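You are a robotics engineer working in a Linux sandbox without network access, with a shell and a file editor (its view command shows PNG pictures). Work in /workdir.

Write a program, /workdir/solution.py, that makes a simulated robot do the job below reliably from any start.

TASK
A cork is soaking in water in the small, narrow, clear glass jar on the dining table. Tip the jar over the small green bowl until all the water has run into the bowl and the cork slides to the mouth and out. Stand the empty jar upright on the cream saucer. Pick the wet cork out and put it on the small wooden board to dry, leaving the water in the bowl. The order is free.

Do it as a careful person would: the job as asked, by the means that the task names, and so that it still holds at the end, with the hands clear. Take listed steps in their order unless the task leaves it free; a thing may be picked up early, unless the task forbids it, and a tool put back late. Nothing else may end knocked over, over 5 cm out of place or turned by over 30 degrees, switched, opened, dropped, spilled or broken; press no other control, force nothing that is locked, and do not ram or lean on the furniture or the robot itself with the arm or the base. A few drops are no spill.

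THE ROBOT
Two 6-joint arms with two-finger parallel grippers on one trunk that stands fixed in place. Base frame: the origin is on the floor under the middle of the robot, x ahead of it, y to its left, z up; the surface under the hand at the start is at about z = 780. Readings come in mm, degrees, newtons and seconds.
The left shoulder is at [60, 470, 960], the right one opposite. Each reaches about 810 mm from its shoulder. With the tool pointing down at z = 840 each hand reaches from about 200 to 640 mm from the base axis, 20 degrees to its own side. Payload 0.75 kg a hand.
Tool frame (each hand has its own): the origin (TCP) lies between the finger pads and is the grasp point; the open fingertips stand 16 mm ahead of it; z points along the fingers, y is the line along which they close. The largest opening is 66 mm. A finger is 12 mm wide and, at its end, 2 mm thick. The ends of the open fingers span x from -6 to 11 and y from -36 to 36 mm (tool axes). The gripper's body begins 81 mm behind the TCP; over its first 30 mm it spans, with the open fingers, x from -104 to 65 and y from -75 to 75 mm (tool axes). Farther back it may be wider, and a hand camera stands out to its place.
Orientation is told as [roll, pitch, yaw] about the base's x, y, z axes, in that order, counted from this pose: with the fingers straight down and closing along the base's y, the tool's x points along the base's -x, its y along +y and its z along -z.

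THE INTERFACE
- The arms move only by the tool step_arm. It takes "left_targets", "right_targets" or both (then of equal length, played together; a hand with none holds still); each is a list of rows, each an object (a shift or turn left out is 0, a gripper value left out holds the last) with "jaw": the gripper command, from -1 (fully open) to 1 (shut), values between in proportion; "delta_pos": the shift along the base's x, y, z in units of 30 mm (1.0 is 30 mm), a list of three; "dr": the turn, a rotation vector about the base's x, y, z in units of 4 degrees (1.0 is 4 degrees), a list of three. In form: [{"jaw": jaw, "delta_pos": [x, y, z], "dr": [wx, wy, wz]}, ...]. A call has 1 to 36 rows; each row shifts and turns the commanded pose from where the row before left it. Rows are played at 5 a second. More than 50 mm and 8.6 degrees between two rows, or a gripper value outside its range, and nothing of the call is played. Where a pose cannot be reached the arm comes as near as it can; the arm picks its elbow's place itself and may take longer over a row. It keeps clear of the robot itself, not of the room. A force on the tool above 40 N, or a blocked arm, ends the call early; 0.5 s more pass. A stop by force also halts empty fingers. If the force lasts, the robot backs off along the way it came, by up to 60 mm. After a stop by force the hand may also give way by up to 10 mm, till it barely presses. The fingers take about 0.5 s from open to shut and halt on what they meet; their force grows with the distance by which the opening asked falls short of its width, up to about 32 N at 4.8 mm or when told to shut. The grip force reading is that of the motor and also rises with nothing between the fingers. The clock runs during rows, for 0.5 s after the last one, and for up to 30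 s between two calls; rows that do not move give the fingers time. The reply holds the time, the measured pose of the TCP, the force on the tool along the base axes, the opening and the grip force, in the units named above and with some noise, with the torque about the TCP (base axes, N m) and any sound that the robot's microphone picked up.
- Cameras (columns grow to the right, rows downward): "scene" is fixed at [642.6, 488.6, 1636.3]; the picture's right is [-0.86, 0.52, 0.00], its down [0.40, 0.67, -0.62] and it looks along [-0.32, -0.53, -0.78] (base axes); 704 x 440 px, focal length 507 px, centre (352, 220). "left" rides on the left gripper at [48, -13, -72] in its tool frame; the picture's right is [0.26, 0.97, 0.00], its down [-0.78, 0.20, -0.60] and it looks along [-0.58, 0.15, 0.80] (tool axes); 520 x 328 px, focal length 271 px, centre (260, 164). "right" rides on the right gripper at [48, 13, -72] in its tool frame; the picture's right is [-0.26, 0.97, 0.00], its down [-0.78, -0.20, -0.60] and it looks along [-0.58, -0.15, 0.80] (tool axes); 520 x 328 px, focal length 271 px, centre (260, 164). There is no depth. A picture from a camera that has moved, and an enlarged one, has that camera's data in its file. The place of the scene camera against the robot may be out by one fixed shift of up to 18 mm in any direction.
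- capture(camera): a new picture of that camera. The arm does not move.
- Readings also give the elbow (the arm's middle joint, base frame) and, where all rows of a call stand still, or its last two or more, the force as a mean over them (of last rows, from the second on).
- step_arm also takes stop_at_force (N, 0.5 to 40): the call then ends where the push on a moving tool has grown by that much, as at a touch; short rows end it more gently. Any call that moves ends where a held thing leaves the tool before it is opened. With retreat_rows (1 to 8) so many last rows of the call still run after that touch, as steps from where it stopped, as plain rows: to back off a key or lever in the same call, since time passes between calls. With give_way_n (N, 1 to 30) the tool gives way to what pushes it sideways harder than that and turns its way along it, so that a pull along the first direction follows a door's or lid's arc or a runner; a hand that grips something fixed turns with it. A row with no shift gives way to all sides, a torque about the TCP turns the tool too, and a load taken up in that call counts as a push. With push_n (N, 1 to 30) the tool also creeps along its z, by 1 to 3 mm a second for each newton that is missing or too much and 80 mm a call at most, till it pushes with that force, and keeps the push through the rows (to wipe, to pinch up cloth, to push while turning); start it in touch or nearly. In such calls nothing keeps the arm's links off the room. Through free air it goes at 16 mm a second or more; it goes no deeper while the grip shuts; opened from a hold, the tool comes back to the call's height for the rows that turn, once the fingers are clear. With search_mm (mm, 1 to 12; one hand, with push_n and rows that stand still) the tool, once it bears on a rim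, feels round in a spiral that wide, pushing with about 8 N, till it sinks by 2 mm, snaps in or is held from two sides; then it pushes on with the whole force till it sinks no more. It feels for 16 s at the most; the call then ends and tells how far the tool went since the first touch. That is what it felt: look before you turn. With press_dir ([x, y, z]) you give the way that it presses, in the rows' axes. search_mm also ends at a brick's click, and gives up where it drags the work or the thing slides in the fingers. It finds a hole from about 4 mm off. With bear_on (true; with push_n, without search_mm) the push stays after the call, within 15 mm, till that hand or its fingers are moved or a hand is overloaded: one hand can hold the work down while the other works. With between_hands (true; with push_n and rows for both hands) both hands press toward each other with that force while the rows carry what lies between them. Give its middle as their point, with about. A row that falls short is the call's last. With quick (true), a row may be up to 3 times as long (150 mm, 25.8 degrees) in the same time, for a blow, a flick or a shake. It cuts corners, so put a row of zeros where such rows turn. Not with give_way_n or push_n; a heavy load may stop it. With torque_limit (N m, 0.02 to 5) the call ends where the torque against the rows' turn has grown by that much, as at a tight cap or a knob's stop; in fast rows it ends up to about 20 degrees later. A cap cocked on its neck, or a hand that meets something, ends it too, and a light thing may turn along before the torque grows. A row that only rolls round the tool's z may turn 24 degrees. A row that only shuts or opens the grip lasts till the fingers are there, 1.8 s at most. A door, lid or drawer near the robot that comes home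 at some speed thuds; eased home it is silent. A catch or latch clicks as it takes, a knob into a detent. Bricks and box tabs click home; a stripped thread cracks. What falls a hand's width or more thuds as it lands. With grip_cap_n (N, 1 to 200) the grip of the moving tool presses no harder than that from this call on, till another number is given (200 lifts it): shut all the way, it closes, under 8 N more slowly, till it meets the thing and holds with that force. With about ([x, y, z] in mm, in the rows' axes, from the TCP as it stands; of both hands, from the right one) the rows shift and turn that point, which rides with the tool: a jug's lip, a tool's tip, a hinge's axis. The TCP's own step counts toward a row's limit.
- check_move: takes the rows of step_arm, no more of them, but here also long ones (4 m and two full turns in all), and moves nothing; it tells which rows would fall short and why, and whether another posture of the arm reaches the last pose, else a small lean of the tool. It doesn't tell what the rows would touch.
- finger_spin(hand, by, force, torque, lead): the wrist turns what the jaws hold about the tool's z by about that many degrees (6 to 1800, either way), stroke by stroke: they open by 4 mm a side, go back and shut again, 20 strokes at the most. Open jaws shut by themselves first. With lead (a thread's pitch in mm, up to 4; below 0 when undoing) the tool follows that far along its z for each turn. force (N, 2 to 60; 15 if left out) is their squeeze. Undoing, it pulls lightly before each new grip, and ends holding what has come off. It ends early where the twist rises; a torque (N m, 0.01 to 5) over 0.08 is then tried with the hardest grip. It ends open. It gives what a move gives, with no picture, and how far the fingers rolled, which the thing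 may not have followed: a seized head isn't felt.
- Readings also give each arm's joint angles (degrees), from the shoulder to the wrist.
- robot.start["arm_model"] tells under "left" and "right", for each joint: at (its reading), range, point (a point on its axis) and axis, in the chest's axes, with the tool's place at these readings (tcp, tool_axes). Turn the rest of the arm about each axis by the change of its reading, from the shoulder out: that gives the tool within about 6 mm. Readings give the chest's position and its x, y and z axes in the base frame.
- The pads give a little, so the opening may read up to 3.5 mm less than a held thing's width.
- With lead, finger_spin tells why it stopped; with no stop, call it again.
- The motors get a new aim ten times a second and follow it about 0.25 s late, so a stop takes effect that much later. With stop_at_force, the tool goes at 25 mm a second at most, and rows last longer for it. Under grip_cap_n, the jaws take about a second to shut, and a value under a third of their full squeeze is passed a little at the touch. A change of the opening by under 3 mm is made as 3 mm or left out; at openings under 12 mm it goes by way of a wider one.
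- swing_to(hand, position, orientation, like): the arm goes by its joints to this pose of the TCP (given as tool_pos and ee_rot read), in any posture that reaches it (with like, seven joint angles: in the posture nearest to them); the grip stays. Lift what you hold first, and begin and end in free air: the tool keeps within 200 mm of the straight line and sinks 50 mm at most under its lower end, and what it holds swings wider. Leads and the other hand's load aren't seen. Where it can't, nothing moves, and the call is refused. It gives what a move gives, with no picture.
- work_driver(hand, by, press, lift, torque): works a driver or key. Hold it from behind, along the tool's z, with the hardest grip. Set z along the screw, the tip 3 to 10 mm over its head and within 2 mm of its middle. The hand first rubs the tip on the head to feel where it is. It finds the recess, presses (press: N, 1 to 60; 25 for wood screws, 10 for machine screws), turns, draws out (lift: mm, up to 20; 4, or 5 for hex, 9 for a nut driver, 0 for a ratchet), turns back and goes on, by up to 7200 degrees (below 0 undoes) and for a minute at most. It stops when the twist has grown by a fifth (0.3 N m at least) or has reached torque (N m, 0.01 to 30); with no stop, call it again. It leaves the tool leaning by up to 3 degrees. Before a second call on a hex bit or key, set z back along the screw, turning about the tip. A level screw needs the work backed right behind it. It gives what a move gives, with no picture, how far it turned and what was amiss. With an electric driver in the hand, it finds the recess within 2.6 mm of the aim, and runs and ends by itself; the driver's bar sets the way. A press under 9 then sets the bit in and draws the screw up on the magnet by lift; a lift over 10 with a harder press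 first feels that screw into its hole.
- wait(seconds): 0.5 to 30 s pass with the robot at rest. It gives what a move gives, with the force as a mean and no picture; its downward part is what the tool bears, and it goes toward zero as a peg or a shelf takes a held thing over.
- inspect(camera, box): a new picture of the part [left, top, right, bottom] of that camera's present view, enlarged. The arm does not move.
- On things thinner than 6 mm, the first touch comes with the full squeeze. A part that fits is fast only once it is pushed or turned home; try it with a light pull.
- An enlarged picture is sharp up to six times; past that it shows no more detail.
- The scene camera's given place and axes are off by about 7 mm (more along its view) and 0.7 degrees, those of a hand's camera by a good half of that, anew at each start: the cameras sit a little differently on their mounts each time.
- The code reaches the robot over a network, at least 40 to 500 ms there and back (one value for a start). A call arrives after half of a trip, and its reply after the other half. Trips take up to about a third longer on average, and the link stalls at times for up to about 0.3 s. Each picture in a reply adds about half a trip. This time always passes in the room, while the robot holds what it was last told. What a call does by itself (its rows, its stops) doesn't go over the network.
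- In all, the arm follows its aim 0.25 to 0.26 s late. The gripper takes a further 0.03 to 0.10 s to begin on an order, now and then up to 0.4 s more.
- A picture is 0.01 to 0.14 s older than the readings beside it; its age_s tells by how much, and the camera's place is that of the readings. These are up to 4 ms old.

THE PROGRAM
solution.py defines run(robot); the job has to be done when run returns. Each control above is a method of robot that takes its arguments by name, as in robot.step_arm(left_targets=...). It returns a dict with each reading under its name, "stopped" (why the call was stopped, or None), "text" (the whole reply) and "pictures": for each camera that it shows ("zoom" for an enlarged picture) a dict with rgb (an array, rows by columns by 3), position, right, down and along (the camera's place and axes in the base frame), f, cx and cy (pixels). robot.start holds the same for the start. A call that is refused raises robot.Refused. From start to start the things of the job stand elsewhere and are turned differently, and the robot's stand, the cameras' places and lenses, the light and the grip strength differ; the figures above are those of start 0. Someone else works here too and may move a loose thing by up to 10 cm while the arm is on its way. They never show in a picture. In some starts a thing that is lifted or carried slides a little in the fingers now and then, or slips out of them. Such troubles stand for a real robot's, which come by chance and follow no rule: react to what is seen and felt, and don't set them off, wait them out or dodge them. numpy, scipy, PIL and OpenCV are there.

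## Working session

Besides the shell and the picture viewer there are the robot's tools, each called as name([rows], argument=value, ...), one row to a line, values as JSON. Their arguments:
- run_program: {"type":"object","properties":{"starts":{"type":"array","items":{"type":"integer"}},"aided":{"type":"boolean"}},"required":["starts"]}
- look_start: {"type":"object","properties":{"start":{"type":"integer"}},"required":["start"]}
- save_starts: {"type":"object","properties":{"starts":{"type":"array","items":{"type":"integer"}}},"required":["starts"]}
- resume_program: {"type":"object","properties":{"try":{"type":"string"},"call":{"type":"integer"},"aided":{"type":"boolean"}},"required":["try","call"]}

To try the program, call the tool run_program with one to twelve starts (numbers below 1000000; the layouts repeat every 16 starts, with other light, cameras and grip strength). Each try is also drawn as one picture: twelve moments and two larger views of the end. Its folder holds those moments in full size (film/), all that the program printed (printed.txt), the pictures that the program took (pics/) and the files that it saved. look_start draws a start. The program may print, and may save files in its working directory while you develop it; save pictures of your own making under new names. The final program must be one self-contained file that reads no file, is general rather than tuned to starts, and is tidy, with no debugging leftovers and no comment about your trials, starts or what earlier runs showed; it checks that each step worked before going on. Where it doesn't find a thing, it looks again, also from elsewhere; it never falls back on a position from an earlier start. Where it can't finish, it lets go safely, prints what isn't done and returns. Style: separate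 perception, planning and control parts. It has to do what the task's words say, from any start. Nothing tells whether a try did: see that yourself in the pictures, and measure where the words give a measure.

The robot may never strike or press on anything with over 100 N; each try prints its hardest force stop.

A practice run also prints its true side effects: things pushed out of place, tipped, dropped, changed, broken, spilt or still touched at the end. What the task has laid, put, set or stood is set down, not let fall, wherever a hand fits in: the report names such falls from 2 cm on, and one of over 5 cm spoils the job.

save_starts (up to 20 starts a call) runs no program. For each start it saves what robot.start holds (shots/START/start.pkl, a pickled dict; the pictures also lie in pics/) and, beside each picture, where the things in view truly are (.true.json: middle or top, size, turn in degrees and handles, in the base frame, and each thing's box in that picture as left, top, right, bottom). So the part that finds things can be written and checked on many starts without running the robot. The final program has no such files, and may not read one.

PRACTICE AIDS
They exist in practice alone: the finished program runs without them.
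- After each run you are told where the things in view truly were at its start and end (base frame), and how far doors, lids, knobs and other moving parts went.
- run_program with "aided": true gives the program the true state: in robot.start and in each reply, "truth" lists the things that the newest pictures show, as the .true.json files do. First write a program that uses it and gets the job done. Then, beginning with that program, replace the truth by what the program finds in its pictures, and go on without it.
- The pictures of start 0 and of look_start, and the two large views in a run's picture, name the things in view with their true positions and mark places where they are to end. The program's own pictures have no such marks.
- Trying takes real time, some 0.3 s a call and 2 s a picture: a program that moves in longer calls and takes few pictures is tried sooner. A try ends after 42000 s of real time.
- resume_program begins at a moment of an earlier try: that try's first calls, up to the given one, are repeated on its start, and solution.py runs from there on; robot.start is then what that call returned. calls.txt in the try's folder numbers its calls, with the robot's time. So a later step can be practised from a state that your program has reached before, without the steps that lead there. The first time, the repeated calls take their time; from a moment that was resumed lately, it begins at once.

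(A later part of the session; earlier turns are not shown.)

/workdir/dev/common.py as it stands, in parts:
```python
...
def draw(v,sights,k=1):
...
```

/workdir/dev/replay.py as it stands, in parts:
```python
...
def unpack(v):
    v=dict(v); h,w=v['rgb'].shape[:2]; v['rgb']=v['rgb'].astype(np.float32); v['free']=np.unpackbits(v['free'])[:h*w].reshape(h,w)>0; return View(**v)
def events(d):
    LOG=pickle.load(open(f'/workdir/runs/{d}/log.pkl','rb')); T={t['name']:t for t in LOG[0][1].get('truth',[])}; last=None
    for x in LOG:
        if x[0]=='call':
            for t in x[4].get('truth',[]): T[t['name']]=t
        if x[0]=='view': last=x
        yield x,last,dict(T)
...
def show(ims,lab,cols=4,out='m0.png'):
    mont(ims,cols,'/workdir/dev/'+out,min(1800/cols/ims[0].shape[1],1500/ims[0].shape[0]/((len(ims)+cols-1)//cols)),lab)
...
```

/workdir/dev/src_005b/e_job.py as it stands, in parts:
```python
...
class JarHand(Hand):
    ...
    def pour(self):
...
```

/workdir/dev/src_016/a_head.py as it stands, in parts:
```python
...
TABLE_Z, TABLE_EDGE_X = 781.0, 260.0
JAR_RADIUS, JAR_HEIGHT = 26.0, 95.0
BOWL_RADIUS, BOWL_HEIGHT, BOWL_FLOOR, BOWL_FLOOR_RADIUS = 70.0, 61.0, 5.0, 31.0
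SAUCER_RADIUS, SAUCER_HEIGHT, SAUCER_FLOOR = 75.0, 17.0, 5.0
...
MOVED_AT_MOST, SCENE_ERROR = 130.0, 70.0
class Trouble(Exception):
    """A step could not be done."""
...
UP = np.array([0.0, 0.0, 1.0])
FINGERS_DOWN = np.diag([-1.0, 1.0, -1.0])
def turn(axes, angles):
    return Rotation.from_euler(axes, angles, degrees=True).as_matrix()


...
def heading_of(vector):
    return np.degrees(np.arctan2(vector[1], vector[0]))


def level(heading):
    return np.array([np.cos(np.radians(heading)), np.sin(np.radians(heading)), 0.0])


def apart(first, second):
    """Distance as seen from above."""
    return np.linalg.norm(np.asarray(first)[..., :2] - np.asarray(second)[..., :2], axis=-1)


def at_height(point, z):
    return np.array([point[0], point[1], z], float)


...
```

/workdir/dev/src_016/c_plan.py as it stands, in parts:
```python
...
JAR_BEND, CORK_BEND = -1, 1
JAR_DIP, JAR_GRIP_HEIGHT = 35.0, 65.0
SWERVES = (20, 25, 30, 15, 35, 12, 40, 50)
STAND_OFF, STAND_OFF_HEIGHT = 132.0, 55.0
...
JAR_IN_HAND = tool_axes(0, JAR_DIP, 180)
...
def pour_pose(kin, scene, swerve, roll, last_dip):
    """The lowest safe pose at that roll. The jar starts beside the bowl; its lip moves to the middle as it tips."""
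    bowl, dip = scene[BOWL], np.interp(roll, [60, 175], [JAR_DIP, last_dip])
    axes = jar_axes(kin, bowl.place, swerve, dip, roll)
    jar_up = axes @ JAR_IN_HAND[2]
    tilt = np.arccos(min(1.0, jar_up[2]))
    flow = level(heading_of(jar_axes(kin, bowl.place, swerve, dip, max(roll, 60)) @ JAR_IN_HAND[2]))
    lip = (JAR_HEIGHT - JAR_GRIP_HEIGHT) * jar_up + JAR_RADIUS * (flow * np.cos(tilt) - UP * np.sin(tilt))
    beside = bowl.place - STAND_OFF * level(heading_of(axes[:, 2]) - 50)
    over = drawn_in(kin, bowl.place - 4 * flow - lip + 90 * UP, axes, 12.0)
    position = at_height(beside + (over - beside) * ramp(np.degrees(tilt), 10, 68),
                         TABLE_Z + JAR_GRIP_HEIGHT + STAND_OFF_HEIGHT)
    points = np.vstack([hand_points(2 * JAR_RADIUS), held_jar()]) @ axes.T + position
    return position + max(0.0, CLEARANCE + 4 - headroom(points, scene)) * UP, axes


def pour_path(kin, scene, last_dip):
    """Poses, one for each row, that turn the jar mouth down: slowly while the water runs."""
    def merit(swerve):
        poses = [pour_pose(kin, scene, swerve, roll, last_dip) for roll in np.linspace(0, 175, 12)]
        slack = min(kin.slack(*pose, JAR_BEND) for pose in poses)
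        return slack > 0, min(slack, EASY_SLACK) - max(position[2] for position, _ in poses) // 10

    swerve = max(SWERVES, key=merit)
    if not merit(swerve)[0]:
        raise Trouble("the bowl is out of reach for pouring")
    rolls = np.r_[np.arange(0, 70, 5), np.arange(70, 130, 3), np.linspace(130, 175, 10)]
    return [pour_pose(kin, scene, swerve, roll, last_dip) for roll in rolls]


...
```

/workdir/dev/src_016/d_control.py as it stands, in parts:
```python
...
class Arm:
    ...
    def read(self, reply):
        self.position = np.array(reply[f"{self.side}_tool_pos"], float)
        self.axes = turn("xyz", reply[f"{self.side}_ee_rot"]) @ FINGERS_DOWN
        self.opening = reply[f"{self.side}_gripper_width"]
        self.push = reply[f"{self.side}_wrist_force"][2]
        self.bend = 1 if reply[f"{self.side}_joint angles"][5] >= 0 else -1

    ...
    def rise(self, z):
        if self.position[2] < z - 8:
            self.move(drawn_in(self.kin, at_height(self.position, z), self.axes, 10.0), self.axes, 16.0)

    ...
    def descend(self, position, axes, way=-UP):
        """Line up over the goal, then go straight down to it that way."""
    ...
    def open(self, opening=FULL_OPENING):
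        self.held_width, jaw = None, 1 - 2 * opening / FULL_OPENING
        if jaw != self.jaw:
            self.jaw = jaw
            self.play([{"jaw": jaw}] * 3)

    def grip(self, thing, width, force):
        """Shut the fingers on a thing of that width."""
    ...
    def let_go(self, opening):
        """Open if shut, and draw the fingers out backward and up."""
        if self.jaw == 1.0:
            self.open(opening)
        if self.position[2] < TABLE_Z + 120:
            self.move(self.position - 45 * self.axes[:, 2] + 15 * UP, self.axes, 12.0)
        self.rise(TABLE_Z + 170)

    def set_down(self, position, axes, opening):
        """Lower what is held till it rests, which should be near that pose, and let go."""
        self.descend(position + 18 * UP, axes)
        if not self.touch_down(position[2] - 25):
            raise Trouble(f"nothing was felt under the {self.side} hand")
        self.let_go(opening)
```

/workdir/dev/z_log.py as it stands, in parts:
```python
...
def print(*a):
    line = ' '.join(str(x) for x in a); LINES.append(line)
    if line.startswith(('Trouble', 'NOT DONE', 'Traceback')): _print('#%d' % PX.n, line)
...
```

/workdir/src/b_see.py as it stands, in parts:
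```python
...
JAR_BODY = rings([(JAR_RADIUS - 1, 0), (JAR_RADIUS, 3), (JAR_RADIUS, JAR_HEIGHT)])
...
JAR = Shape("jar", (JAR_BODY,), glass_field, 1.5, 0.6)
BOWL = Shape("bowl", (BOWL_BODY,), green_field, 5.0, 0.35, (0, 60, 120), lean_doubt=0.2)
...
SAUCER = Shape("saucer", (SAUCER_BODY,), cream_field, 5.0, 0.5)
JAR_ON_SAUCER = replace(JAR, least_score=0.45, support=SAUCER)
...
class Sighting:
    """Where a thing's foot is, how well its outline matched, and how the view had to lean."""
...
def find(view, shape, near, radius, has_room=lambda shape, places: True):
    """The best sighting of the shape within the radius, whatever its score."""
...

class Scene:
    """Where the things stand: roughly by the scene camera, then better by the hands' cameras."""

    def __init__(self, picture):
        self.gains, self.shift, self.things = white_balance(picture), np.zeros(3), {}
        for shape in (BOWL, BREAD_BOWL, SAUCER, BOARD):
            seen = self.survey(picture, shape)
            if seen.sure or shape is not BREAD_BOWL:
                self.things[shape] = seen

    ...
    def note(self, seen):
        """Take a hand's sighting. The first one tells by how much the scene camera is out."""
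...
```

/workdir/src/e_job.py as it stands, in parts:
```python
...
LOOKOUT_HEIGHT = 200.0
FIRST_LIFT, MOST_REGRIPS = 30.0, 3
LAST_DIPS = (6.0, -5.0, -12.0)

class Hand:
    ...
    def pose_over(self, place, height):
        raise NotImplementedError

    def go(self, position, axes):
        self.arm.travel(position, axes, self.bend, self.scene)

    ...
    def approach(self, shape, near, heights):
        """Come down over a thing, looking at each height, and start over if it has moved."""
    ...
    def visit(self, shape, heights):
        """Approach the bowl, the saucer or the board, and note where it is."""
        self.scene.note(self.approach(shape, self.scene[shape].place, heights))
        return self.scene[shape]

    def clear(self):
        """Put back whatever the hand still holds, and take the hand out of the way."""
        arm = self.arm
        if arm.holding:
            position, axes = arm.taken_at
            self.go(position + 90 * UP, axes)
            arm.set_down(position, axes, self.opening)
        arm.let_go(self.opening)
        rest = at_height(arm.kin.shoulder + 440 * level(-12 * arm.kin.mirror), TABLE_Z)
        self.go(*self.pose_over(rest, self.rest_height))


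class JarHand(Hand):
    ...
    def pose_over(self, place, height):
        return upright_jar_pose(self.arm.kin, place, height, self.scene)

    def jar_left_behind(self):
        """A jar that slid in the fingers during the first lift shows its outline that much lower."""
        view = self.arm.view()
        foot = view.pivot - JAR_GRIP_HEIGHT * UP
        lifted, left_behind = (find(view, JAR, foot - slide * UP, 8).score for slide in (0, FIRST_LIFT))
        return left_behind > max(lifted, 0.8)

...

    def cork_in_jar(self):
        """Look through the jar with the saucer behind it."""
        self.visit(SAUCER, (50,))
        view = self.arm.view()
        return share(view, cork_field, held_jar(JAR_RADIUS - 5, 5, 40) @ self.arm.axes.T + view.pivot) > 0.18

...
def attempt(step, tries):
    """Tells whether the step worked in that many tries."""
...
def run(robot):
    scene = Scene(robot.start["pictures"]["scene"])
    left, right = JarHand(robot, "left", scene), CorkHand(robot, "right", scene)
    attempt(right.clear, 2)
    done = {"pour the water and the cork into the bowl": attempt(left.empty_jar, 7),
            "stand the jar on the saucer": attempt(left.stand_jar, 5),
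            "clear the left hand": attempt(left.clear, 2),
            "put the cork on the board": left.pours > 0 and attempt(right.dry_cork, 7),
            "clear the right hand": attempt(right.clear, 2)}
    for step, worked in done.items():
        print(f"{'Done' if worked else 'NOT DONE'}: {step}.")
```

View /workdir/runs/017_start423/film.png

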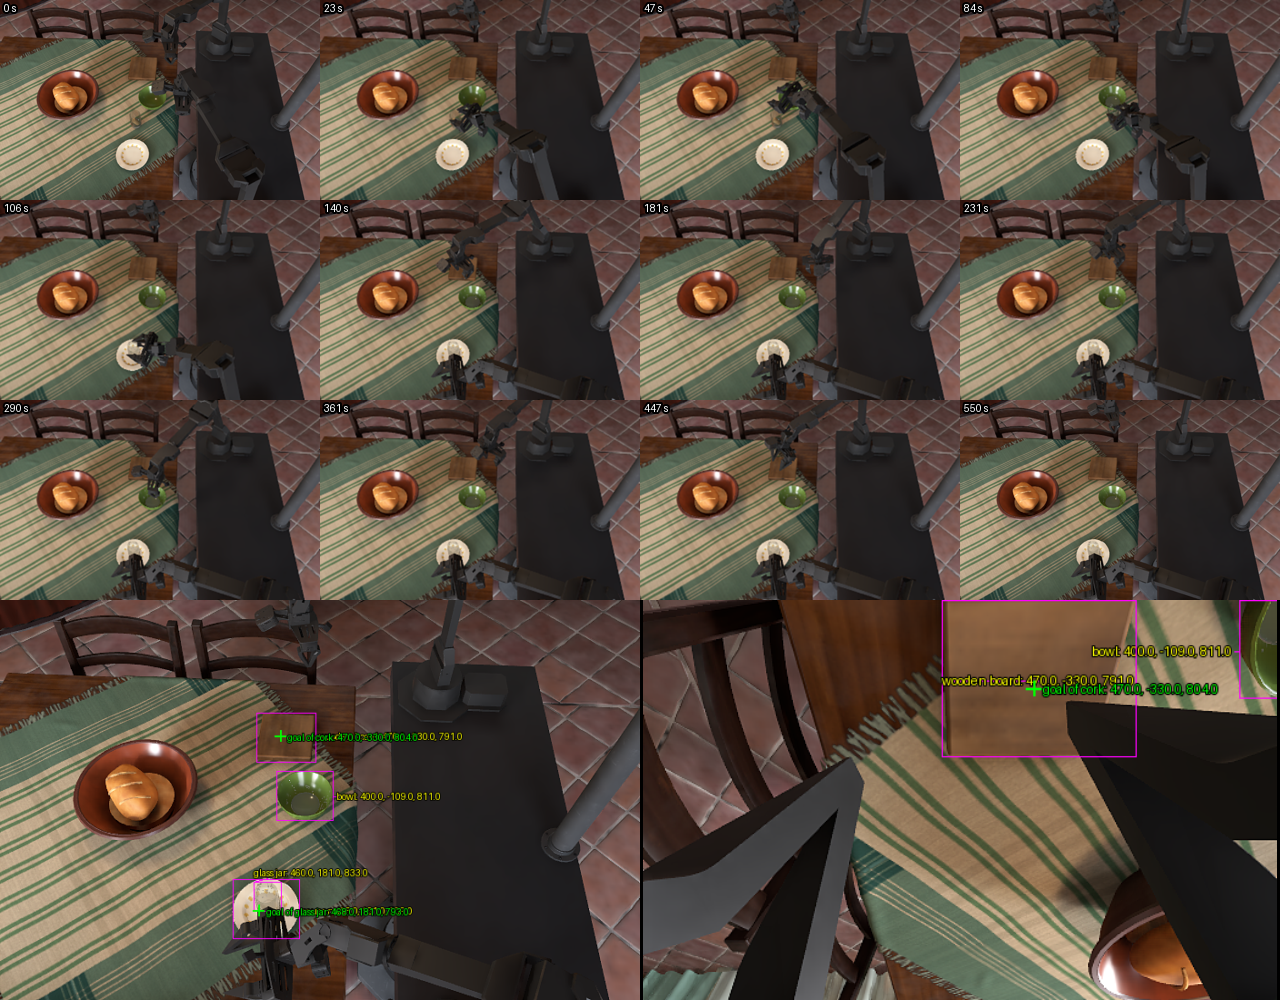

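```bash
cd /workdir/dev; grep -l "heard" ../runs/01[1567]*/log.txt | tr '\n' ' '; echo; grep -h "heard" ../runs/01[1567]*/log.txt | cut -c1-80 | sort | uniq -c; cat > an_pour.py <<'EOF'
from replay import *
for d in sys.argv[1:]:
    LOG=pickle.load(open(f'/workdir/runs/{d}/log.pkl','rb')); T={t['name']:t for t in LOG[0][1].get('truth',[])}; out=[]; fl=None
    for x in LOG:
        if x[0]!='call' or 'truth' not in x[4]: continue
        for t in x[4]['truth']: T[t['name']]=t
        j=T['glass jar']
        if j['tilt']>60 and 'left_ee_rot' in x[4] and any(t['name']=='glass jar' for t in x[4]['truth']):
            axes=turn('xyz',x[4]['left_ee_rot'])@FINGERS_DOWN; up=axes@JAR_IN_HAND[2]; fl=level(heading_of(up)); sd=np.cross(UP,fl); a=np.radians(j['tilt'])
            up=fl*np.sin(a)+UP*np.cos(a); lip=np.array(j['centre'])+47.5*up+26*(fl*np.cos(a)-UP*np.sin(a)); r=lip-T['bowl']['centre']
            c=np.array(T['cork']['centre']) if 'cork' in T else np.zeros(3); inj=np.linalg.norm(c-j['centre'])<60
            out.append('t%3d flow %4.0f lip %4.0f %4.0f h%3.0f %s'%(j['tilt'],heading_of(fl),r@fl,r@sd,lip[2]-842,'in %3.0f'%((c-j['centre'])@up) if inj else 'out %3.0f %3.0f z%3.0f'%((c-T['bowl']['centre'])@fl,(c-T['bowl']['centre'])@sd,c[2])))
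    print(d[:3],d[9:],' | '.join(out))
EOF
python an_pour.py $(ls ../runs | grep -E "^01[1567]")
```

```text
../runs/011_start200/log.txt ../runs/016_start416/log.txt ../runs/016_start423/log.txt ../runs/016_start427/log.txt ../runs/017_start423/log.txt 
      4    TEXT None ['heard: thud']
      1    TEXT None ['heard: thud, thud, thud, thud']
011 200 t106 flow -171 lip   -1   -4 h 37 in -10 | t136 flow  152 lip   -5    1 h 35 out   6  -0 z798
011 201 t108 flow -168 lip   -8    6 h 32 in -12 | t137 flow  157 lip  -10    4 h 49 out  -3 -31 z806
011 202 t113 flow -177 lip    3   -6 h 33 in  19 | t140 flow  150 lip    4   -0 h 45 out  11  -5 z798
011 203 t112 flow -171 lip   -1    4 h 21 in  -7 | t136 flow  156 lip   -4   -0 h 30 out  -2   5 z796
011 204 t114 flow -173 lip   -7    0 h 43 in  32 | t139 flow  154 lip   -8    5 h 51 out   7 -18 z797
011 205 t112 flow  174 lip   -1   -5 h 34 in  -1 | t138 flow  141 lip    1   -2 h 45 out  -8  -9 z798
011 206 t106 flow -180 lip  -11   -1 h 26 in  -5 | t133 flow  145 lip   -9  -11 h 34 out  15   7 z805
011 207 t113 flow -178 lip   -7    4 h 33 in  -0 | t139 flow  148 lip   -9    4 h 43 out -12  17 z798
011 208 t112 flow -178 lip    3    2 h 19 in   1 | t137 flow  150 lip   -0    1 h 28 out  -7  -5 z797
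011 209 t114 flow -175 lip   -4    7 h 29 in  34 | t140 flow  153 lip   -7   10 h 44 out  -8  -9 z798
011 210 t109 flow -174 lip   -1   -7 h 33 in -13 | t135 flow  153 lip    6   -4 h 44 out  -2  -9 z797
011 211 t113 flow -179 lip    4   25 h 23 in  18 | t138 flow  148 lip  -12   25 h 35 out -17  -6 z798
015 201 t112 flow -150 lip   -5    6 h 39 in   3 | t137 flow  177 lip   -8    6 h 49 out -11  -1 z797
015 207 t112 flow -178 lip   -8    5 h 31 in   3 | t137 flow  149 lip   -8    2 h 42 out  -7 -10 z798
015 400 t111 flow -178 lip    2   -1 h 24 in -15 | t137 flow  149 lip    0    0 h 36 out  10  29 z806
015 401 t114 flow -174 lip  -13    3 h 37 in  24 | t140 flow  153 lip  -10    4 h 51 out   6 -17 z797
015 402 t113 flow -175 lip   -4   -1 h 33 in  12 | t139 flow  152 lip   -3    0 h 46 out  -8  -8 z798
015 403 t112 flow -178 lip   -3   21 h 25 in  -9 | t138 flow  149 lip  -16   18 h 37 out -16   2 z797
015 404 t112 flow -180 lip    1   -5 h 29 in  -7 | t138 flow  147 lip    3   -1 h 42 out  10   8 z796
015 405 t115 flow  178 lip   -4    4 h 33 in   2 | t141 flow  145 lip   -4    9 h 48 out  -4  -5 z805
015 406 t113 flow  180 lip   -3    4 h 34 in  -3 | t139 flow  147 lip   -6    4 h 46 out  -2 -19 z797
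015 408 t 82 flow -160 lip    4   12 h 61 in -12 | t135 flow  151 lip  -10   13 h 33 out -11 -12 z798
015 409 t107 flow -140 lip   -2   10 h 35 in -10 | t129 flow -173 lip   -4    4 h 42 out  16  -0 z797
015 411 t111 flow -171 lip   -6    0 h 26 in  -4 | t133 flow  156 lip   -5   -3 h 37 out  -5 -13 z797
016 416 t106 flow -178 lip    4    5 h 24 in  -5 | t129 flow  149 lip    2    2 h 31 out -10  -6 z798
016 418 t112 flow -174 lip    4   -7 h 32 in   0 | t139 flow  154 lip    5   -2 h 44 out  -9  18 z797
016 421 t114 flow  179 lip   -2   -2 h 35 in  10 | t141 flow  146 lip   -2    7 h 48 out   9  -8 z798
016 423 t115 flow  178 lip    2    3 h 45 in  31 | t142 flow  145 lip   -0   15 h 64 out -11   7 z797
016 424 t104 flow -164 lip    3   -9 h 43 in  -5 | t137 flow  158 lip   -0    2 h 40 out  12   0 z798
016 425 t111 flow -150 lip  -33    6 h 55 in  -9 | t129 flow  178 lip  -28    7 h 73 out  -7 -11 z797
016 427 t109 flow -171 lip   -3    5 h 26 in  -5 | t133 flow  156 lip   -4    0 h 33 out  -4 -12 z798
016 428 t108 flow -176 lip    0    4 h 18 in  -9 | t138 flow  149 lip  -14   12 h 42 out   5 -14 z797
017 416 t111 flow -180 lip    0    5 h 21 in  -1 | t135 flow  148 lip   -3    5 h 31 out   8 -17 z798
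017 423 t115 flow  178 lip   15   -5 h 42 in   2 | t142 flow  146 lip   14   11 h 60 out -33  66 z 20
017 430 t110 flow  178 lip  -25   -5 h 30 in  10 | t134 flow  145 lip  -17   -9 h 45 out  -6  -3 z799
017 431 t113 flow -179 lip  -22   10 h 37 in  -2 | t138 flow  148 lip  -23    4 h 53 out -10  -6 z798
017 432 t109 flow -178 lip  -27    2 h 36 in -10 | t133 flow  149 lip  -20   -1 h 56 out  31   7 z807
017 434 t112 flow -174 lip  -15   -5 h 36 in  -4 | t139 flow  153 lip  -12   -3 h 57 out -12  -3 z798
017 435 t111 flow  180 lip    2    9 h 28 in  -4 | t135 flow  147 lip   -2   11 h 39 out   9  -5 z797
017 438 t113 flow  180 lip   -4   -3 h 34 in  24 | t140 flow  147 lip   -4    0 h 52 out  -6  -6 z798
```

```bash
cd /workdir/dev; cat > t_sl.py <<'EOF'
from replay import *
ims=[];lab=[]
for d in sys.argv[1:]:
    prev=False
    for x,lv,T in events(d):
        if x[0]=='view' and x[2]=='left':
            if x[6] and not prev:
                v=unpack(x[3]); foot=v.pivot-JAR_GRIP_HEIGHT*UP
                S=[Sighting(JAR,JAR_BODY,foot-s*UP,0,1-s) for s in (0,30)]
                ims.append(draw(v,S)); lab.append('%s #%d slid %.0f'%(d[9:],x[1],foot[2]-(T['glass jar']['centre'][2]-47.5)))
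            prev=x[6]
show(ims,lab,3)
EOF
python t_sl.py $(ls ../runs | grep -E "^017")
```

```text
(no output)
```

View /workdir/dev/m0.png

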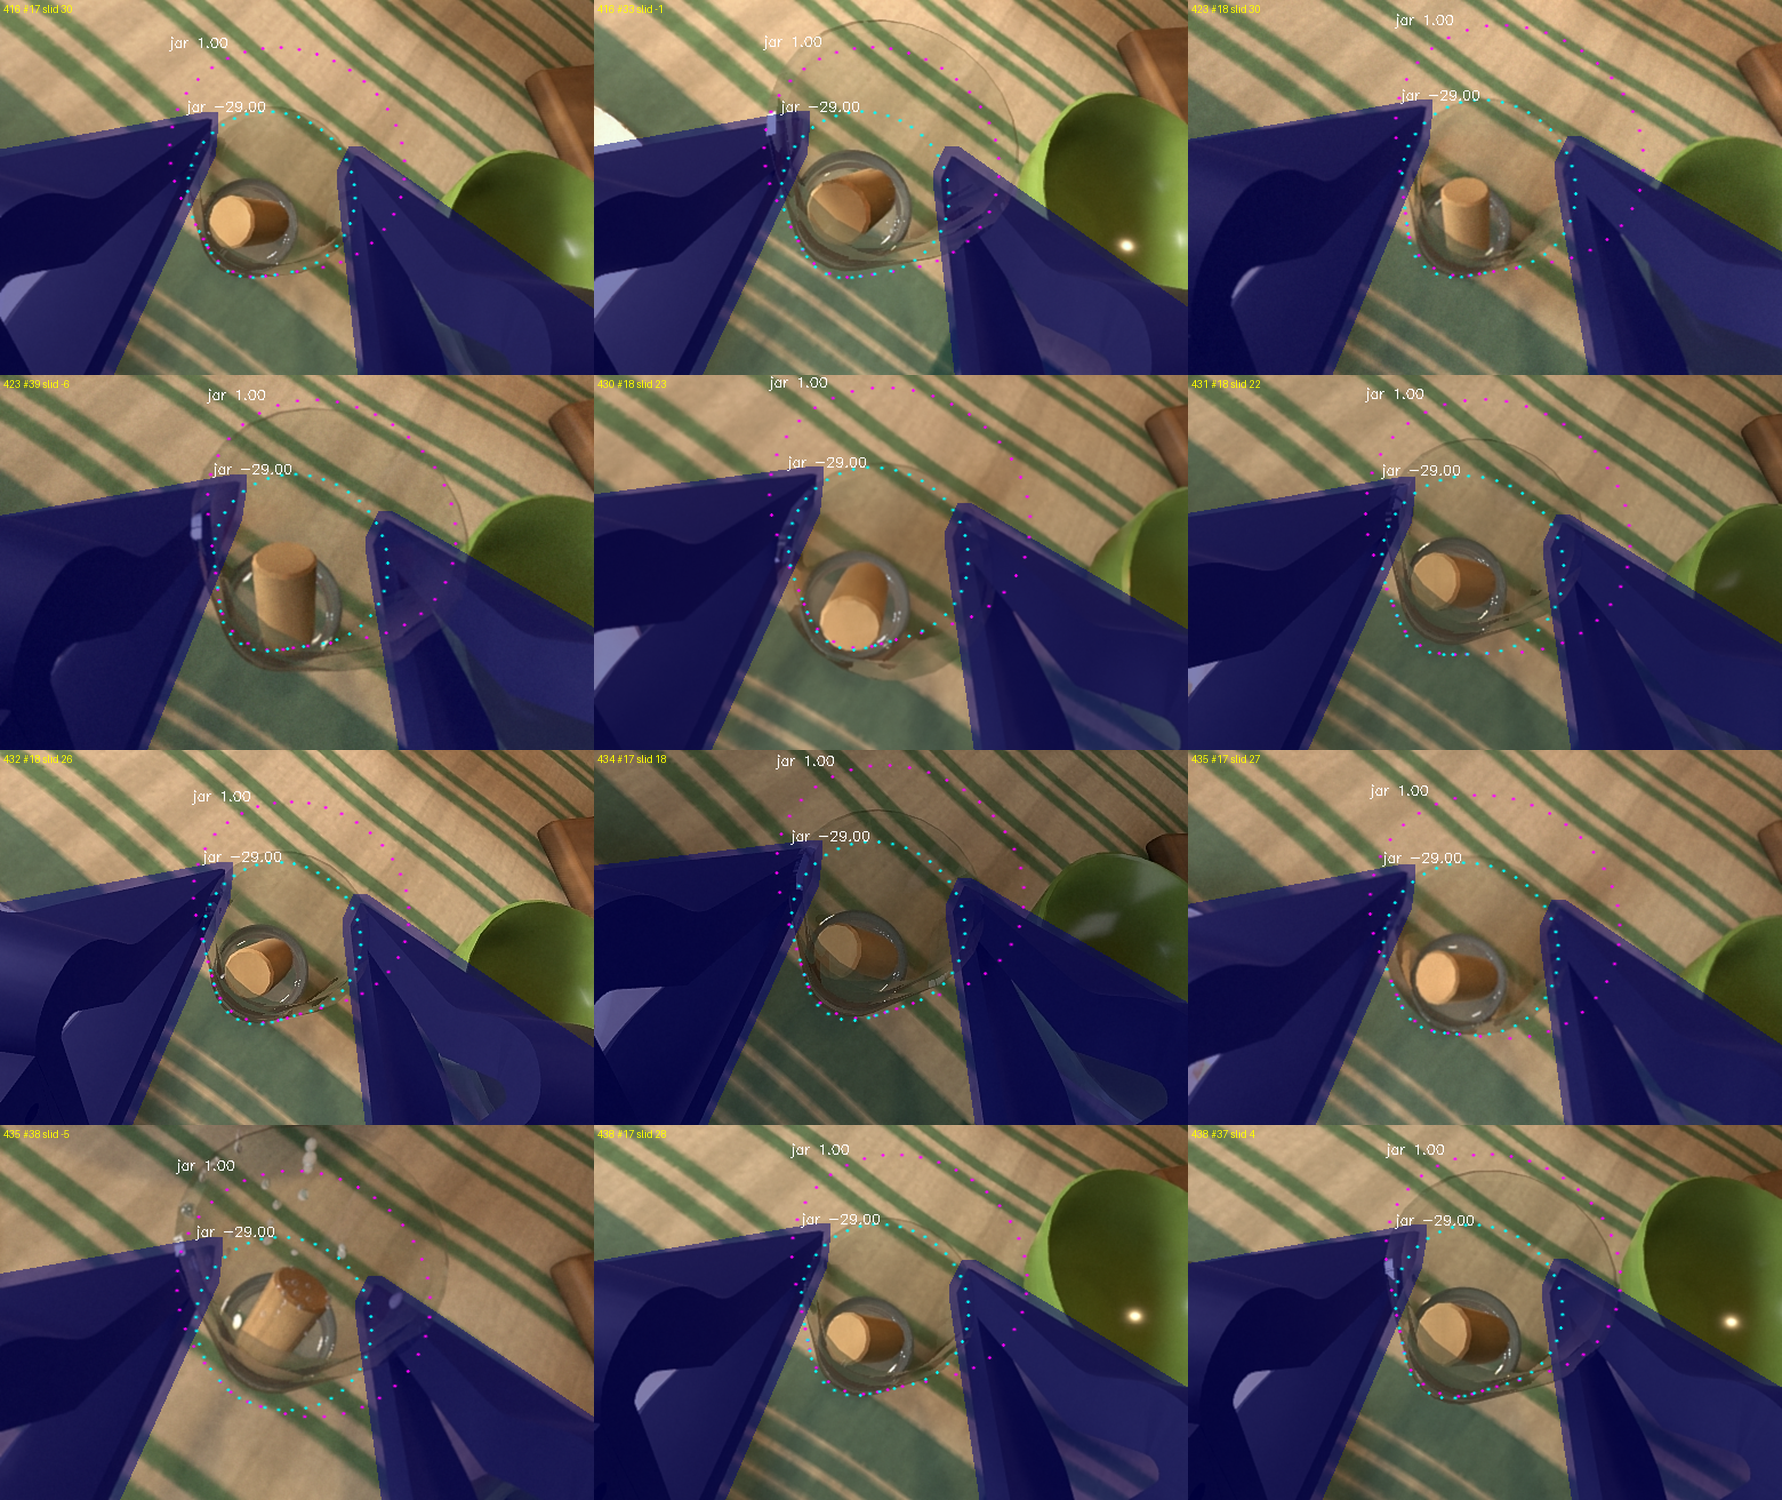

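```bash
cd /workdir/dev; cat > t_sl2.py <<'EOF'
from replay import *
from multiprocessing import Pool
def one(d):
    out=[];prev=False
    for x,lv,T in events(d):
        if x[0]=='view' and x[2]=='left':
            if x[6] and (not prev or ALL):
                v=unpack(x[3]); foot=v.pivot-JAR_GRIP_HEIGHT*UP; t=time.process_time()
                F=[find(v,JAR,foot-s*UP,12) for s in range(-12,40,4)]; sc=np.array([f.score for f in F]); sl=np.array([foot[2]-f.place[2] for f in F]); b=sc.argmax()
                other=sc[np.abs(sl-sl[b])>12].max()
                out.append('%-13s #%3d true %3.0f est %3.0f score %.2f other %.2f  %s  %.1fs'%(d,x[1],foot[2]-(T['glass jar']['centre'][2]-47.5),sl[b],sc[b],other,' '.join('%2.0f'%(100*s) for s in sc),time.process_time()-t))
            prev=x[6]
    return out
ALL=sys.argv[1]=='all'
for o in Pool(2).imap(one,sys.argv[2:]): print('\n'.join(o),flush=True)
EOF
python t_sl2.py first $(ls ../runs | grep -E "^01[1567]")
```

```text
011_start200  # 15 true   2 est  -1 score 0.75 other 0.53  36 53 73 75 51 39 46 43 46 50 52 53 38  0.9s
011_start201  # 15 true   7 est  -0 score 0.76 other 0.63  48 54 49 76 61 40 63 63 63 60 58 54 59  1.1s
011_start202  # 15 true  -3 est  -4 score 0.77 other 0.71  58 62 77 69 59 58 67 71 67 63 68 54 51  0.9s
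011_start203  # 15 true  -1 est   5 score 0.61 other 0.56  52 55 52 36 61 49 47 49 42 56 48 44 34  0.9s
011_start204  # 16 true   5 est  -0 score 0.72 other 0.62  53 39 38 72 56 63 62 54 62 51 47 53 38  0.8s
011_start205  # 16 true   3 est   0 score 0.79 other 0.57  38 35 37 79 61 40 20 57 41 52 37 53 55  0.8s
011_start206  # 15 true   7 est  -3 score 0.78 other 0.65  32 49 78 68 46 49 45 51 53 49 62 65 54  1.1s
011_start207  # 16 true   4 est  -0 score 0.88 other 0.63  51 61 62 88 47 57 60 58 47 58 63 63 50  1.1s
011_start208  # 15 true  -8 est -14 score 0.70 other 0.59  70 48 45 53 41 40 50 41 59 56 55 43 43  1.1s
011_start209  # 16 true   2 est  -2 score 0.83 other 0.67  32 53 80 83 54 62 58 62 67 59 58 61 48  1.1s
011_start210  # 15 true  -0 est  -2 score 0.74 other 0.69  48 51 74 72 52 61 61 53 50 69 65 51 59  1.1s
011_start211  # 16 true  -4 est  -7 score 0.77 other 0.55  65 77 64 50 51 55 54 50 53 51 53 45 55  1.1s
015_start201  # 15 true   7 est  -1 score 0.77 other 0.59  53 25 77 49 54 59 55 54 56 58 57 59 55  1.1s
015_start207  # 15 true   3 est  -1 score 0.90 other 0.57  56 42 52 90 74 46 47 54 57 46 44 47 54  1.2s
015_start400  # 22 true  -2 est  -6 score 0.75 other 0.52  49 74 75 59 46 50 46 45 44 51 52 46 43  1.2s
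015_start401  # 15 true   6 est   1 score 0.83 other 0.65  26 14 83 82 65 59 51 65 56 58 50 54 54  1.2s
015_start402  # 16 true   5 est   2 score 0.94 other 0.67  43 57 94 92 87 69 55 47 52 67 61 38 66  1.1s
015_start403  # 16 true   1 est  -3 score 0.81 other 0.56  36 52 81 77 62 36 38 56 52 54 49 54 51  1.1s
015_start404  # 16 true   1 est  -0 score 0.85 other 0.54  37 31 56 85 72 65 61 52 54 53 48 53 40  0.8s
015_start405  # 16 true   1 est   0 score 0.91 other 0.67  49 62 89 91 66 64 64 63 67 60 65 67 56  1.0s
015_start406  # 16 true  -1 est  -1 score 0.84 other 0.68  39 61 45 84 65 58 62 68 57 58 56 46 47  1.1s
015_start408  # 15 true   1 est  -3 score 0.68 other 0.51  57 41 68 60  8 37 47 34 32 33 31 50 51  1.1s
015_start409  # 15 true   5 est  -2 score 0.83 other 0.59  49 83 79 56 35 54 55 55 54 59 49 53 49  1.0s
015_start411  # 29 true   4 est   0 score 0.62 other 0.50  47 58 58 57 62 47 49 38 42 50 38 42 49  1.1s
016_start416  # 16 true  -4 est -10 score 0.80 other 0.50  80 59 51 51 44 32 43 40 49 50 42 46 45  0.7s
016_start418  # 15 true  -2 est  -3 score 0.79 other 0.59  39 56 79 63 67 63 59 43 58 52 57 46 47  1.1s
016_start421  # 16 true   1 est   0 score 0.91 other 0.62  54 61 91 89 67 57 51 55 58 60 59 62 59  1.5s
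016_start423  # 16 true   5 est   7 score 0.95 other 0.54  36 35 48 51 95 89 70 64 53 54 54 53 51  1.1s
016_start424  # 16 true  -3 est  -5 score 0.72 other 0.62  47 39 72 47 47 34 29 53 62 50 41 42 45  1.5s
016_start425  # 16 true  34 est  27 score 0.94 other 0.58  38 46 34 43 31 58 55 56 54 94 94 81 67  1.0s
016_start425  # 37 true   9 est   3 score 0.59 other 0.57  45 26 41 25 59 47 40 56 55 47 57 40 38  1.0s
016_start427  # 15 true   3 est  -3 score 0.81 other 0.57  52 58 81 59 57 58 45  5 42 50 48 57 34  1.3s
016_start428  # 15 true   2 est  -4 score 0.79 other 0.60  56 76 79 34 40 51 59 57 57 58 60 57 35  0.8s
017_start416  # 17 true  30 est  25 score 0.83 other 0.43  32 30 33 12 38 43 35 41 83 83 66 73 71  1.8s
017_start416  # 33 true  -1 est  -7 score 0.76 other 0.47  58 76 50 42 42 46 36 43 42 47 43 44 40  1.1s
017_start423  # 18 true  30 est  31 score 0.95 other 0.50  14 34 17 27 41 36 50 48 41 51 94 95 74  0.6s
017_start423  # 39 true  -6 est  -4 score 0.89 other 0.61  24 66 89 50 53 49 61 56 45 55 55 44 40  0.8s
017_start430  # 18 true  23 est  19 score 0.80 other 0.65  22 17 20 26 20 32 78 74 80 56 42 62 65  1.0s
017_start431  # 18 true  22 est  19 score 0.92 other 0.57  18 19 22 36 45 41 49 91 92 65 53 49 57  1.0s
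017_start432  # 18 true  26 est  22 score 0.87 other 0.65  28 31 40 38 37 44 44 87 87 80 75 68 65  0.6s
017_start434  # 17 true  18 est  17 score 0.82 other 0.61  23 58 29 41 50 46 82 82 60 62 50 48 61  0.7s
017_start435  # 17 true  27 est  26 score 0.88 other 0.40  26 35 32 33 29 38 40 45 55 88 67 72 63  1.1s
017_start435  # 38 true  -5 est  -7 score 0.76 other 0.49  43 76 47 28 26 24 42 45 45 49 48 46 34  1.1s
017_start438  # 17 true  28 est  26 score 0.95 other 0.53  44 23 42 41 27 53 43 48 95 95 95 61 62  0.6s
017_start438  # 37 true   4 est   2 score 0.96 other 0.68  50 31 47 96 60 57 48 47 45 67 68 64 66  0.6s
```

```bash
cd /workdir; python - <<'EOF'
p='src/a_head.py'; s=open(p).read()
s=s.replace("JAR_RADIUS, JAR_HEIGHT = 26.0, 95.0\n","JAR_RADIUS, JAR_HEIGHT, JAR_GRIP_HEIGHT = 26.0, 95.0, 65.0\n",1)
open(p,'w').write(s)

p='src/b_see.py'; s=open(p).read()
s=s.replace('''class Scene:
''','''def held_jar_slide(view):
    """How far the upright jar has plainly slid down in the fingers."""
    foot = view.pivot - JAR_GRIP_HEIGHT * UP
    jar = max((find(view, JAR, foot - slide * UP, 12) for slide in range(-12, 40, 4)), key=lambda seen: seen.score)
    return foot[2] - jar.place[2] if jar.score > 0.75 else 0.0


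class Scene:
''',1)
open(p,'w').write(s)

p='src/c_plan.py'; s=open(p).read()
s=s.replace("JAR_DIP, JAR_GRIP_HEIGHT = 35.0, 65.0\n","JAR_DIP, LIP_SETBACK = 35.0, 16.0\n",1)
s=s.replace('''    """The lowest safe pose at that roll. The jar starts beside the bowl; its lip moves to the middle as it tips."""
''','''    """The lowest safe pose at that roll.

    The jar starts beside the bowl. As it tips, its lip moves to short of the middle, since the cork flies onward.
    """
''',1)
s=s.replace("bowl.place - 4 * flow - lip","bowl.place - LIP_SETBACK * flow - lip",1)
s=s.replace("that turn the jar mouth down: slowly while the water runs.","that turn the jar mouth down: slowly while the water and the cork leave.",1)
s=s.replace("np.r_[np.arange(0, 70, 5), np.arange(70, 130, 3), np.linspace(130, 175, 10)]","np.r_[np.arange(0, 70, 5), np.arange(70, 176, 2.5)]",1)
open(p,'w').write(s)

p='src/d_control.py'; s=open(p).read()
s=s.replace("        self.descend(position + 18 * UP, axes)\n","        self.descend(at_height(position, min(self.position[2], position[2] + 18)), axes)\n",1)
open(p,'w').write(s)

p='src/e_job.py'; s=open(p).read()
s=s.replace("FIRST_LIFT, MOST_REGRIPS = 30.0, 3\n","FIRST_LIFT, MOST_SLIDE, MOST_REGRIPS = 30.0, 13.0, 4\n",1)
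old=s[s.index('    def clear(self):'):s.index('        arm.let_go(self.opening)\n        rest')]
new='''    def put_back(self, slide=0.0):
        """Set down what the hand holds where it was taken."""
        position, axes = self.arm.taken_at
        self.go(at_height(position, max(self.arm.position[2], position[2] + FIRST_LIFT)), axes)
        self.arm.set_down(position + slide * UP, axes, self.opening)

    def clear(self):
        """Take the hand out of the way, empty."""
        arm = self.arm
        if arm.holding:
            self.put_back()
'''
s=s.replace(old,new,1)
old=s[s.index('    def jar_left_behind'):s.index('    def cork_in_jar')]
new='''    def check_hold(self, view):
        """A jar that has slid far down in the fingers is put back, to be gripped anew."""
        slide = held_jar_slide(view)
        if slide > MOST_SLIDE and self.regrips < MOST_REGRIPS:
            self.regrips += 1
            self.put_back(slide)
            raise Trouble("the jar slid in the fingers")

    def hold_jar(self):
        arm = self.arm
        if not arm.holding:
            arm.let_go(self.opening)
            near = arm.last_held_at
            if near is None:
                near = (self.visit(BOWL, (150,)).place + self.scene[SAUCER].place) / 2
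            on_saucer = apart(near, self.scene[SAUCER].place) < SAUCER_RADIUS
            jar = self.approach(JAR_ON_SAUCER if on_saucer else JAR, near, (180, 105, 60))
            arm.descend(*self.pose_over(jar.place, 0))
            arm.grip(jar, 2 * JAR_RADIUS, 30)
            arm.rise(arm.position[2] + FIRST_LIFT)
            self.check_hold(arm.view())
        arm.rise(arm.taken_at[0][2] + FIRST_LIFT)

    def face_bowl(self, last_dip):
        """Bring the jar beside the bowl, see that the bowl is where it was, and give the path for the pour."""
        for _ in range(4):
            before = self.scene[BOWL].place
            self.go(*pour_path(self.arm.kin, self.scene, last_dip)[0])
            view = self.arm.view()
            self.check_hold(view)
            bowl = find(view, BOWL, before, MOVED_AT_MOST)
            if not bowl.sure:
                self.visit(BOWL, (120,))
            else:
                self.scene.note(bowl)
            if apart(self.scene[BOWL].place, before) < 20:
                return pour_path(self.arm.kin, self.scene, last_dip)
        raise Trouble("the bowl could not be kept in sight")

'''
s=s.replace(old,new,1)
s=s.replace("attempt(left.empty_jar, 7)","attempt(left.empty_jar, 9)",1)
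open(p,'w').write(s)
EOF
grep -n "path\[" src/e_job.py; cat dev/t_plan3.py; cat dev/mock.py | head -80
```

```text
145:            self.go(*path[0])
146:            self.arm.follow(path + path[-1:] * 9)
148:            self.arm.follow([(position + 6 * UP, axes) for position, axes in path[:14:-2] + path[14::-1]])
from common import *
import S as M
r=pickle.load(open('/workdir/shots/0/start.pkl','rb')); L=Kinematics(r,'left')
BB=rings([(np.interp(z,[0,40,111],[80,120,140]),z) for z in range(0,112,8)]+[(rr,125) for rr in (30,60,90)],120)
BW=rings([(np.interp(z,[0,8,25,45,61],[30,43,59,68,70]),z) for z in range(0,62,4)],120)
from scipy.spatial import cKDTree
for s in range(16):
    TT=json.load(open(f'/workdir/shots/{s}/pics/000_scene.true.json'))['things']; T={t['name']:at_height(t['centre'],781) for t in TT}
    out=[]
    for known in (0,1):
        sc=Scene.__new__(Scene); sc.things={BOWL:Sighting(BOWL,BOWL_BODY,T['bowl']),SAUCER:Sighting(SAUCER,SAUCER_BODY,T['saucer'])}
        bread=T['glass jar']+[334,-94,0]
        if known: sc.things[BREAD_BOWL]=Sighting(BREAD_BOWL,BREAD_BOWL_BODY,bread)
        t=time.time(); P=pour_path(L,sc,6.); t=time.time()-t; pts=[np.vstack([hand_points(52),held_jar()])@a.T+p for p,a in P]
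        gap=min(cKDTree(BB+bread).query(x)[0].min() for x in pts); g2=min(cKDTree(BW+T['bowl']).query(x)[0].min() for x in pts)
        out.append('sw %2.0f bread %3.0f bowl %2.0f slack %2.0f zmax %3.0f'%(heading_of(P[0][1][:,2])-L.bearing(T['bowl']),gap,g2,min(L.slack(p,a,-1) for p,a in P),max(p[2] for p,a in P)-781))
    print(s,T['bowl'][:2],(T['bowl']-T['glass jar'])[:2],(P[0][0]-T['glass jar'])[:2],' | '.join(out),'%.2fs'%t)
    if s in(8,9):
        for p,a in P[::3]:
            up=a@JAR_IN_HAND[2]; J=held_jar(26,95,95)@a.T+p; lip=J[J[:,2].argmin()]-T['bowl']
            print('   ',p-T['bowl'],L.joints(p,a,-1),'tilt %.0f'%np.degrees(np.arccos(min(1,up[2]))),'lip',lip,'r %.0f'%np.linalg.norm(lip[:2]))
"""kinematic mock: friction joints, perception replaced by truth"""
from common import *
import S as M
class Mock:
    class Refused(Exception): pass
    def __init__(s,n):
        s.start=pickle.load(open(f'/workdir/shots/{n}/start.pkl','rb')); TT=json.load(open(f'/workdir/shots/{n}/pics/000_scene.true.json'))['things']
        T={t['name']:at_height(t['centre'],781) for t in TT}; s.T={k:T[v] for k,v in NAMES.items() if v in T}; s.T['cork']=s.T['bowl']+[12,22,5]; s.T['bread bowl']=s.T['jar']+[334,-94,0]; s.yaw=37.*n
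        s.k={a:Kinematics(s.start,a) for a in('left','right')}; s.aim={a:(np.array(s.start[a+'_tool_pos']),gt.rot_of(s.start[a+'_ee_rot'])) for a in s.k}
        s.q={a:s.k[a].joints(*s.aim[a],1) for a in s.k}; s.w={a:65.9 for a in s.k}; s.clock=0; s.calls=0; s.pics=0; s.floor={'left':-1e9,'right':-1e9}; s.poured=0; s.shares=[.5,0.]
    def reply(s):
        r={'stopped':None,'text':'','clock':s.clock}
        for a in s.k:
            p,R=s.k[a].pose(s.q[a]); fl=s.floor_at(a,p); push=5+max(0,fl-p[2]); p[2]=max(p[2],fl)
            r[a+'_tool_pos']=p; r[a+'_ee_rot']=Rotation.from_matrix(R@FINGERS_DOWN).as_euler('xyz',degrees=True); r[a+'_gripper_width']=s.w[a]; r[a+'_joint angles']=np.insert(s.q[a],2,0); r[a+'_grip_force']=0; r[a+'_wrist_force']=[0,0,push]
        return r
    def floor_at(s,a,p):
        if a=='left': return (851 if apart(p,s.T['saucer'])<40 else 846) if s.w[a]<50 else 0
        return 820 if apart(p,s.T['board'])<70 else 803
    def step_arm(s,left_targets=None,right_targets=None,**k):
        a='left' if left_targets else 'right'; rows=left_targets or right_targets; assert 1<=len(rows)<=36; json.dumps(rows); s.calls+=1
        for r in rows:
            d=np.array(r.get('delta_pos',[0,0,0]))*30.; w=np.array(r.get('dr',[0,0,0]))*4.; assert np.linalg.norm(d)<=50 and np.linalg.norm(w)<=8.6 and -1<=r['jaw']<=1
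            s.aim[a]=(s.aim[a][0]+d,turn_by(w)@s.aim[a][1]); qc=s.k[a].joints(*s.aim[a],np.sign(s.q[a][4]))+[0,1.3,.4,0,0,0]; h=np.array([.1,1.1,.4,.1,.1,.1]); s.q[a]=np.clip(s.q[a],qc-h,qc+h)
            s.w[a]=(1-r['jaw'])*33 if r['jaw']<1 else 47 if a=='left' else 21; s.clock+=.2
        s.clock+=.7; return s.reply()
    def swing_to(s,hand,position,orientation,like):
        json.dumps([position,orientation,like]); s.aim[hand]=(np.array(position),gt.rot_of(orientation)); s.q[hand]=s.k[hand].joints(*s.aim[hand],np.sign(like[5]))+[0,1,0,0,0,0]; s.clock+=3.4; s.calls+=1; return s.reply()
    def wait(s,seconds): s.clock+=seconds; return s.reply()
    def capture(s,camera): s.pics+=1; s.clock+=.15; return {'pictures':{camera:s.start['pictures'][camera]},'text':'','stopped':None}
def fake(view,shape,near,radius,*a,**k):
    p=R.T[shape.name]
    if shape.name=='cork' and apart(near,R.T['board'])<80: p=R.T['board']+20*UP
    if shape.name=='jar' and apart(near,R.T['saucer'])<20: p=R.T['saucer']+5*UP
    return Sighting(shape,shape.bodies[0],p+np.random.randn(3)*1,R.yaw,.9 if apart(p,near)<=radius else .1,np.zeros(2))
M.find=fake; M.share=lambda v,f,p:0.; M.mount_shift=lambda *a:np.zeros(3)
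if len(sys.argv)>1:
    exec(open('/workdir/dev/z_log.py').read().replace("pickle.dump(LOG, open('log.pkl', 'wb')); open('log.txt', 'w').write","_print"),M.__dict__)
for n in ([int(sys.argv[1])] if len(sys.argv)>1 else range(16)):
    R=Mock(n); M.print=M.print if len(sys.argv)>1 else lambda *a:None if a[0].startswith('Done') else print(*a); M.run(R); print(n,'clock %.0f calls %d pics %d'%(R.clock,R.calls,R.pics))
```

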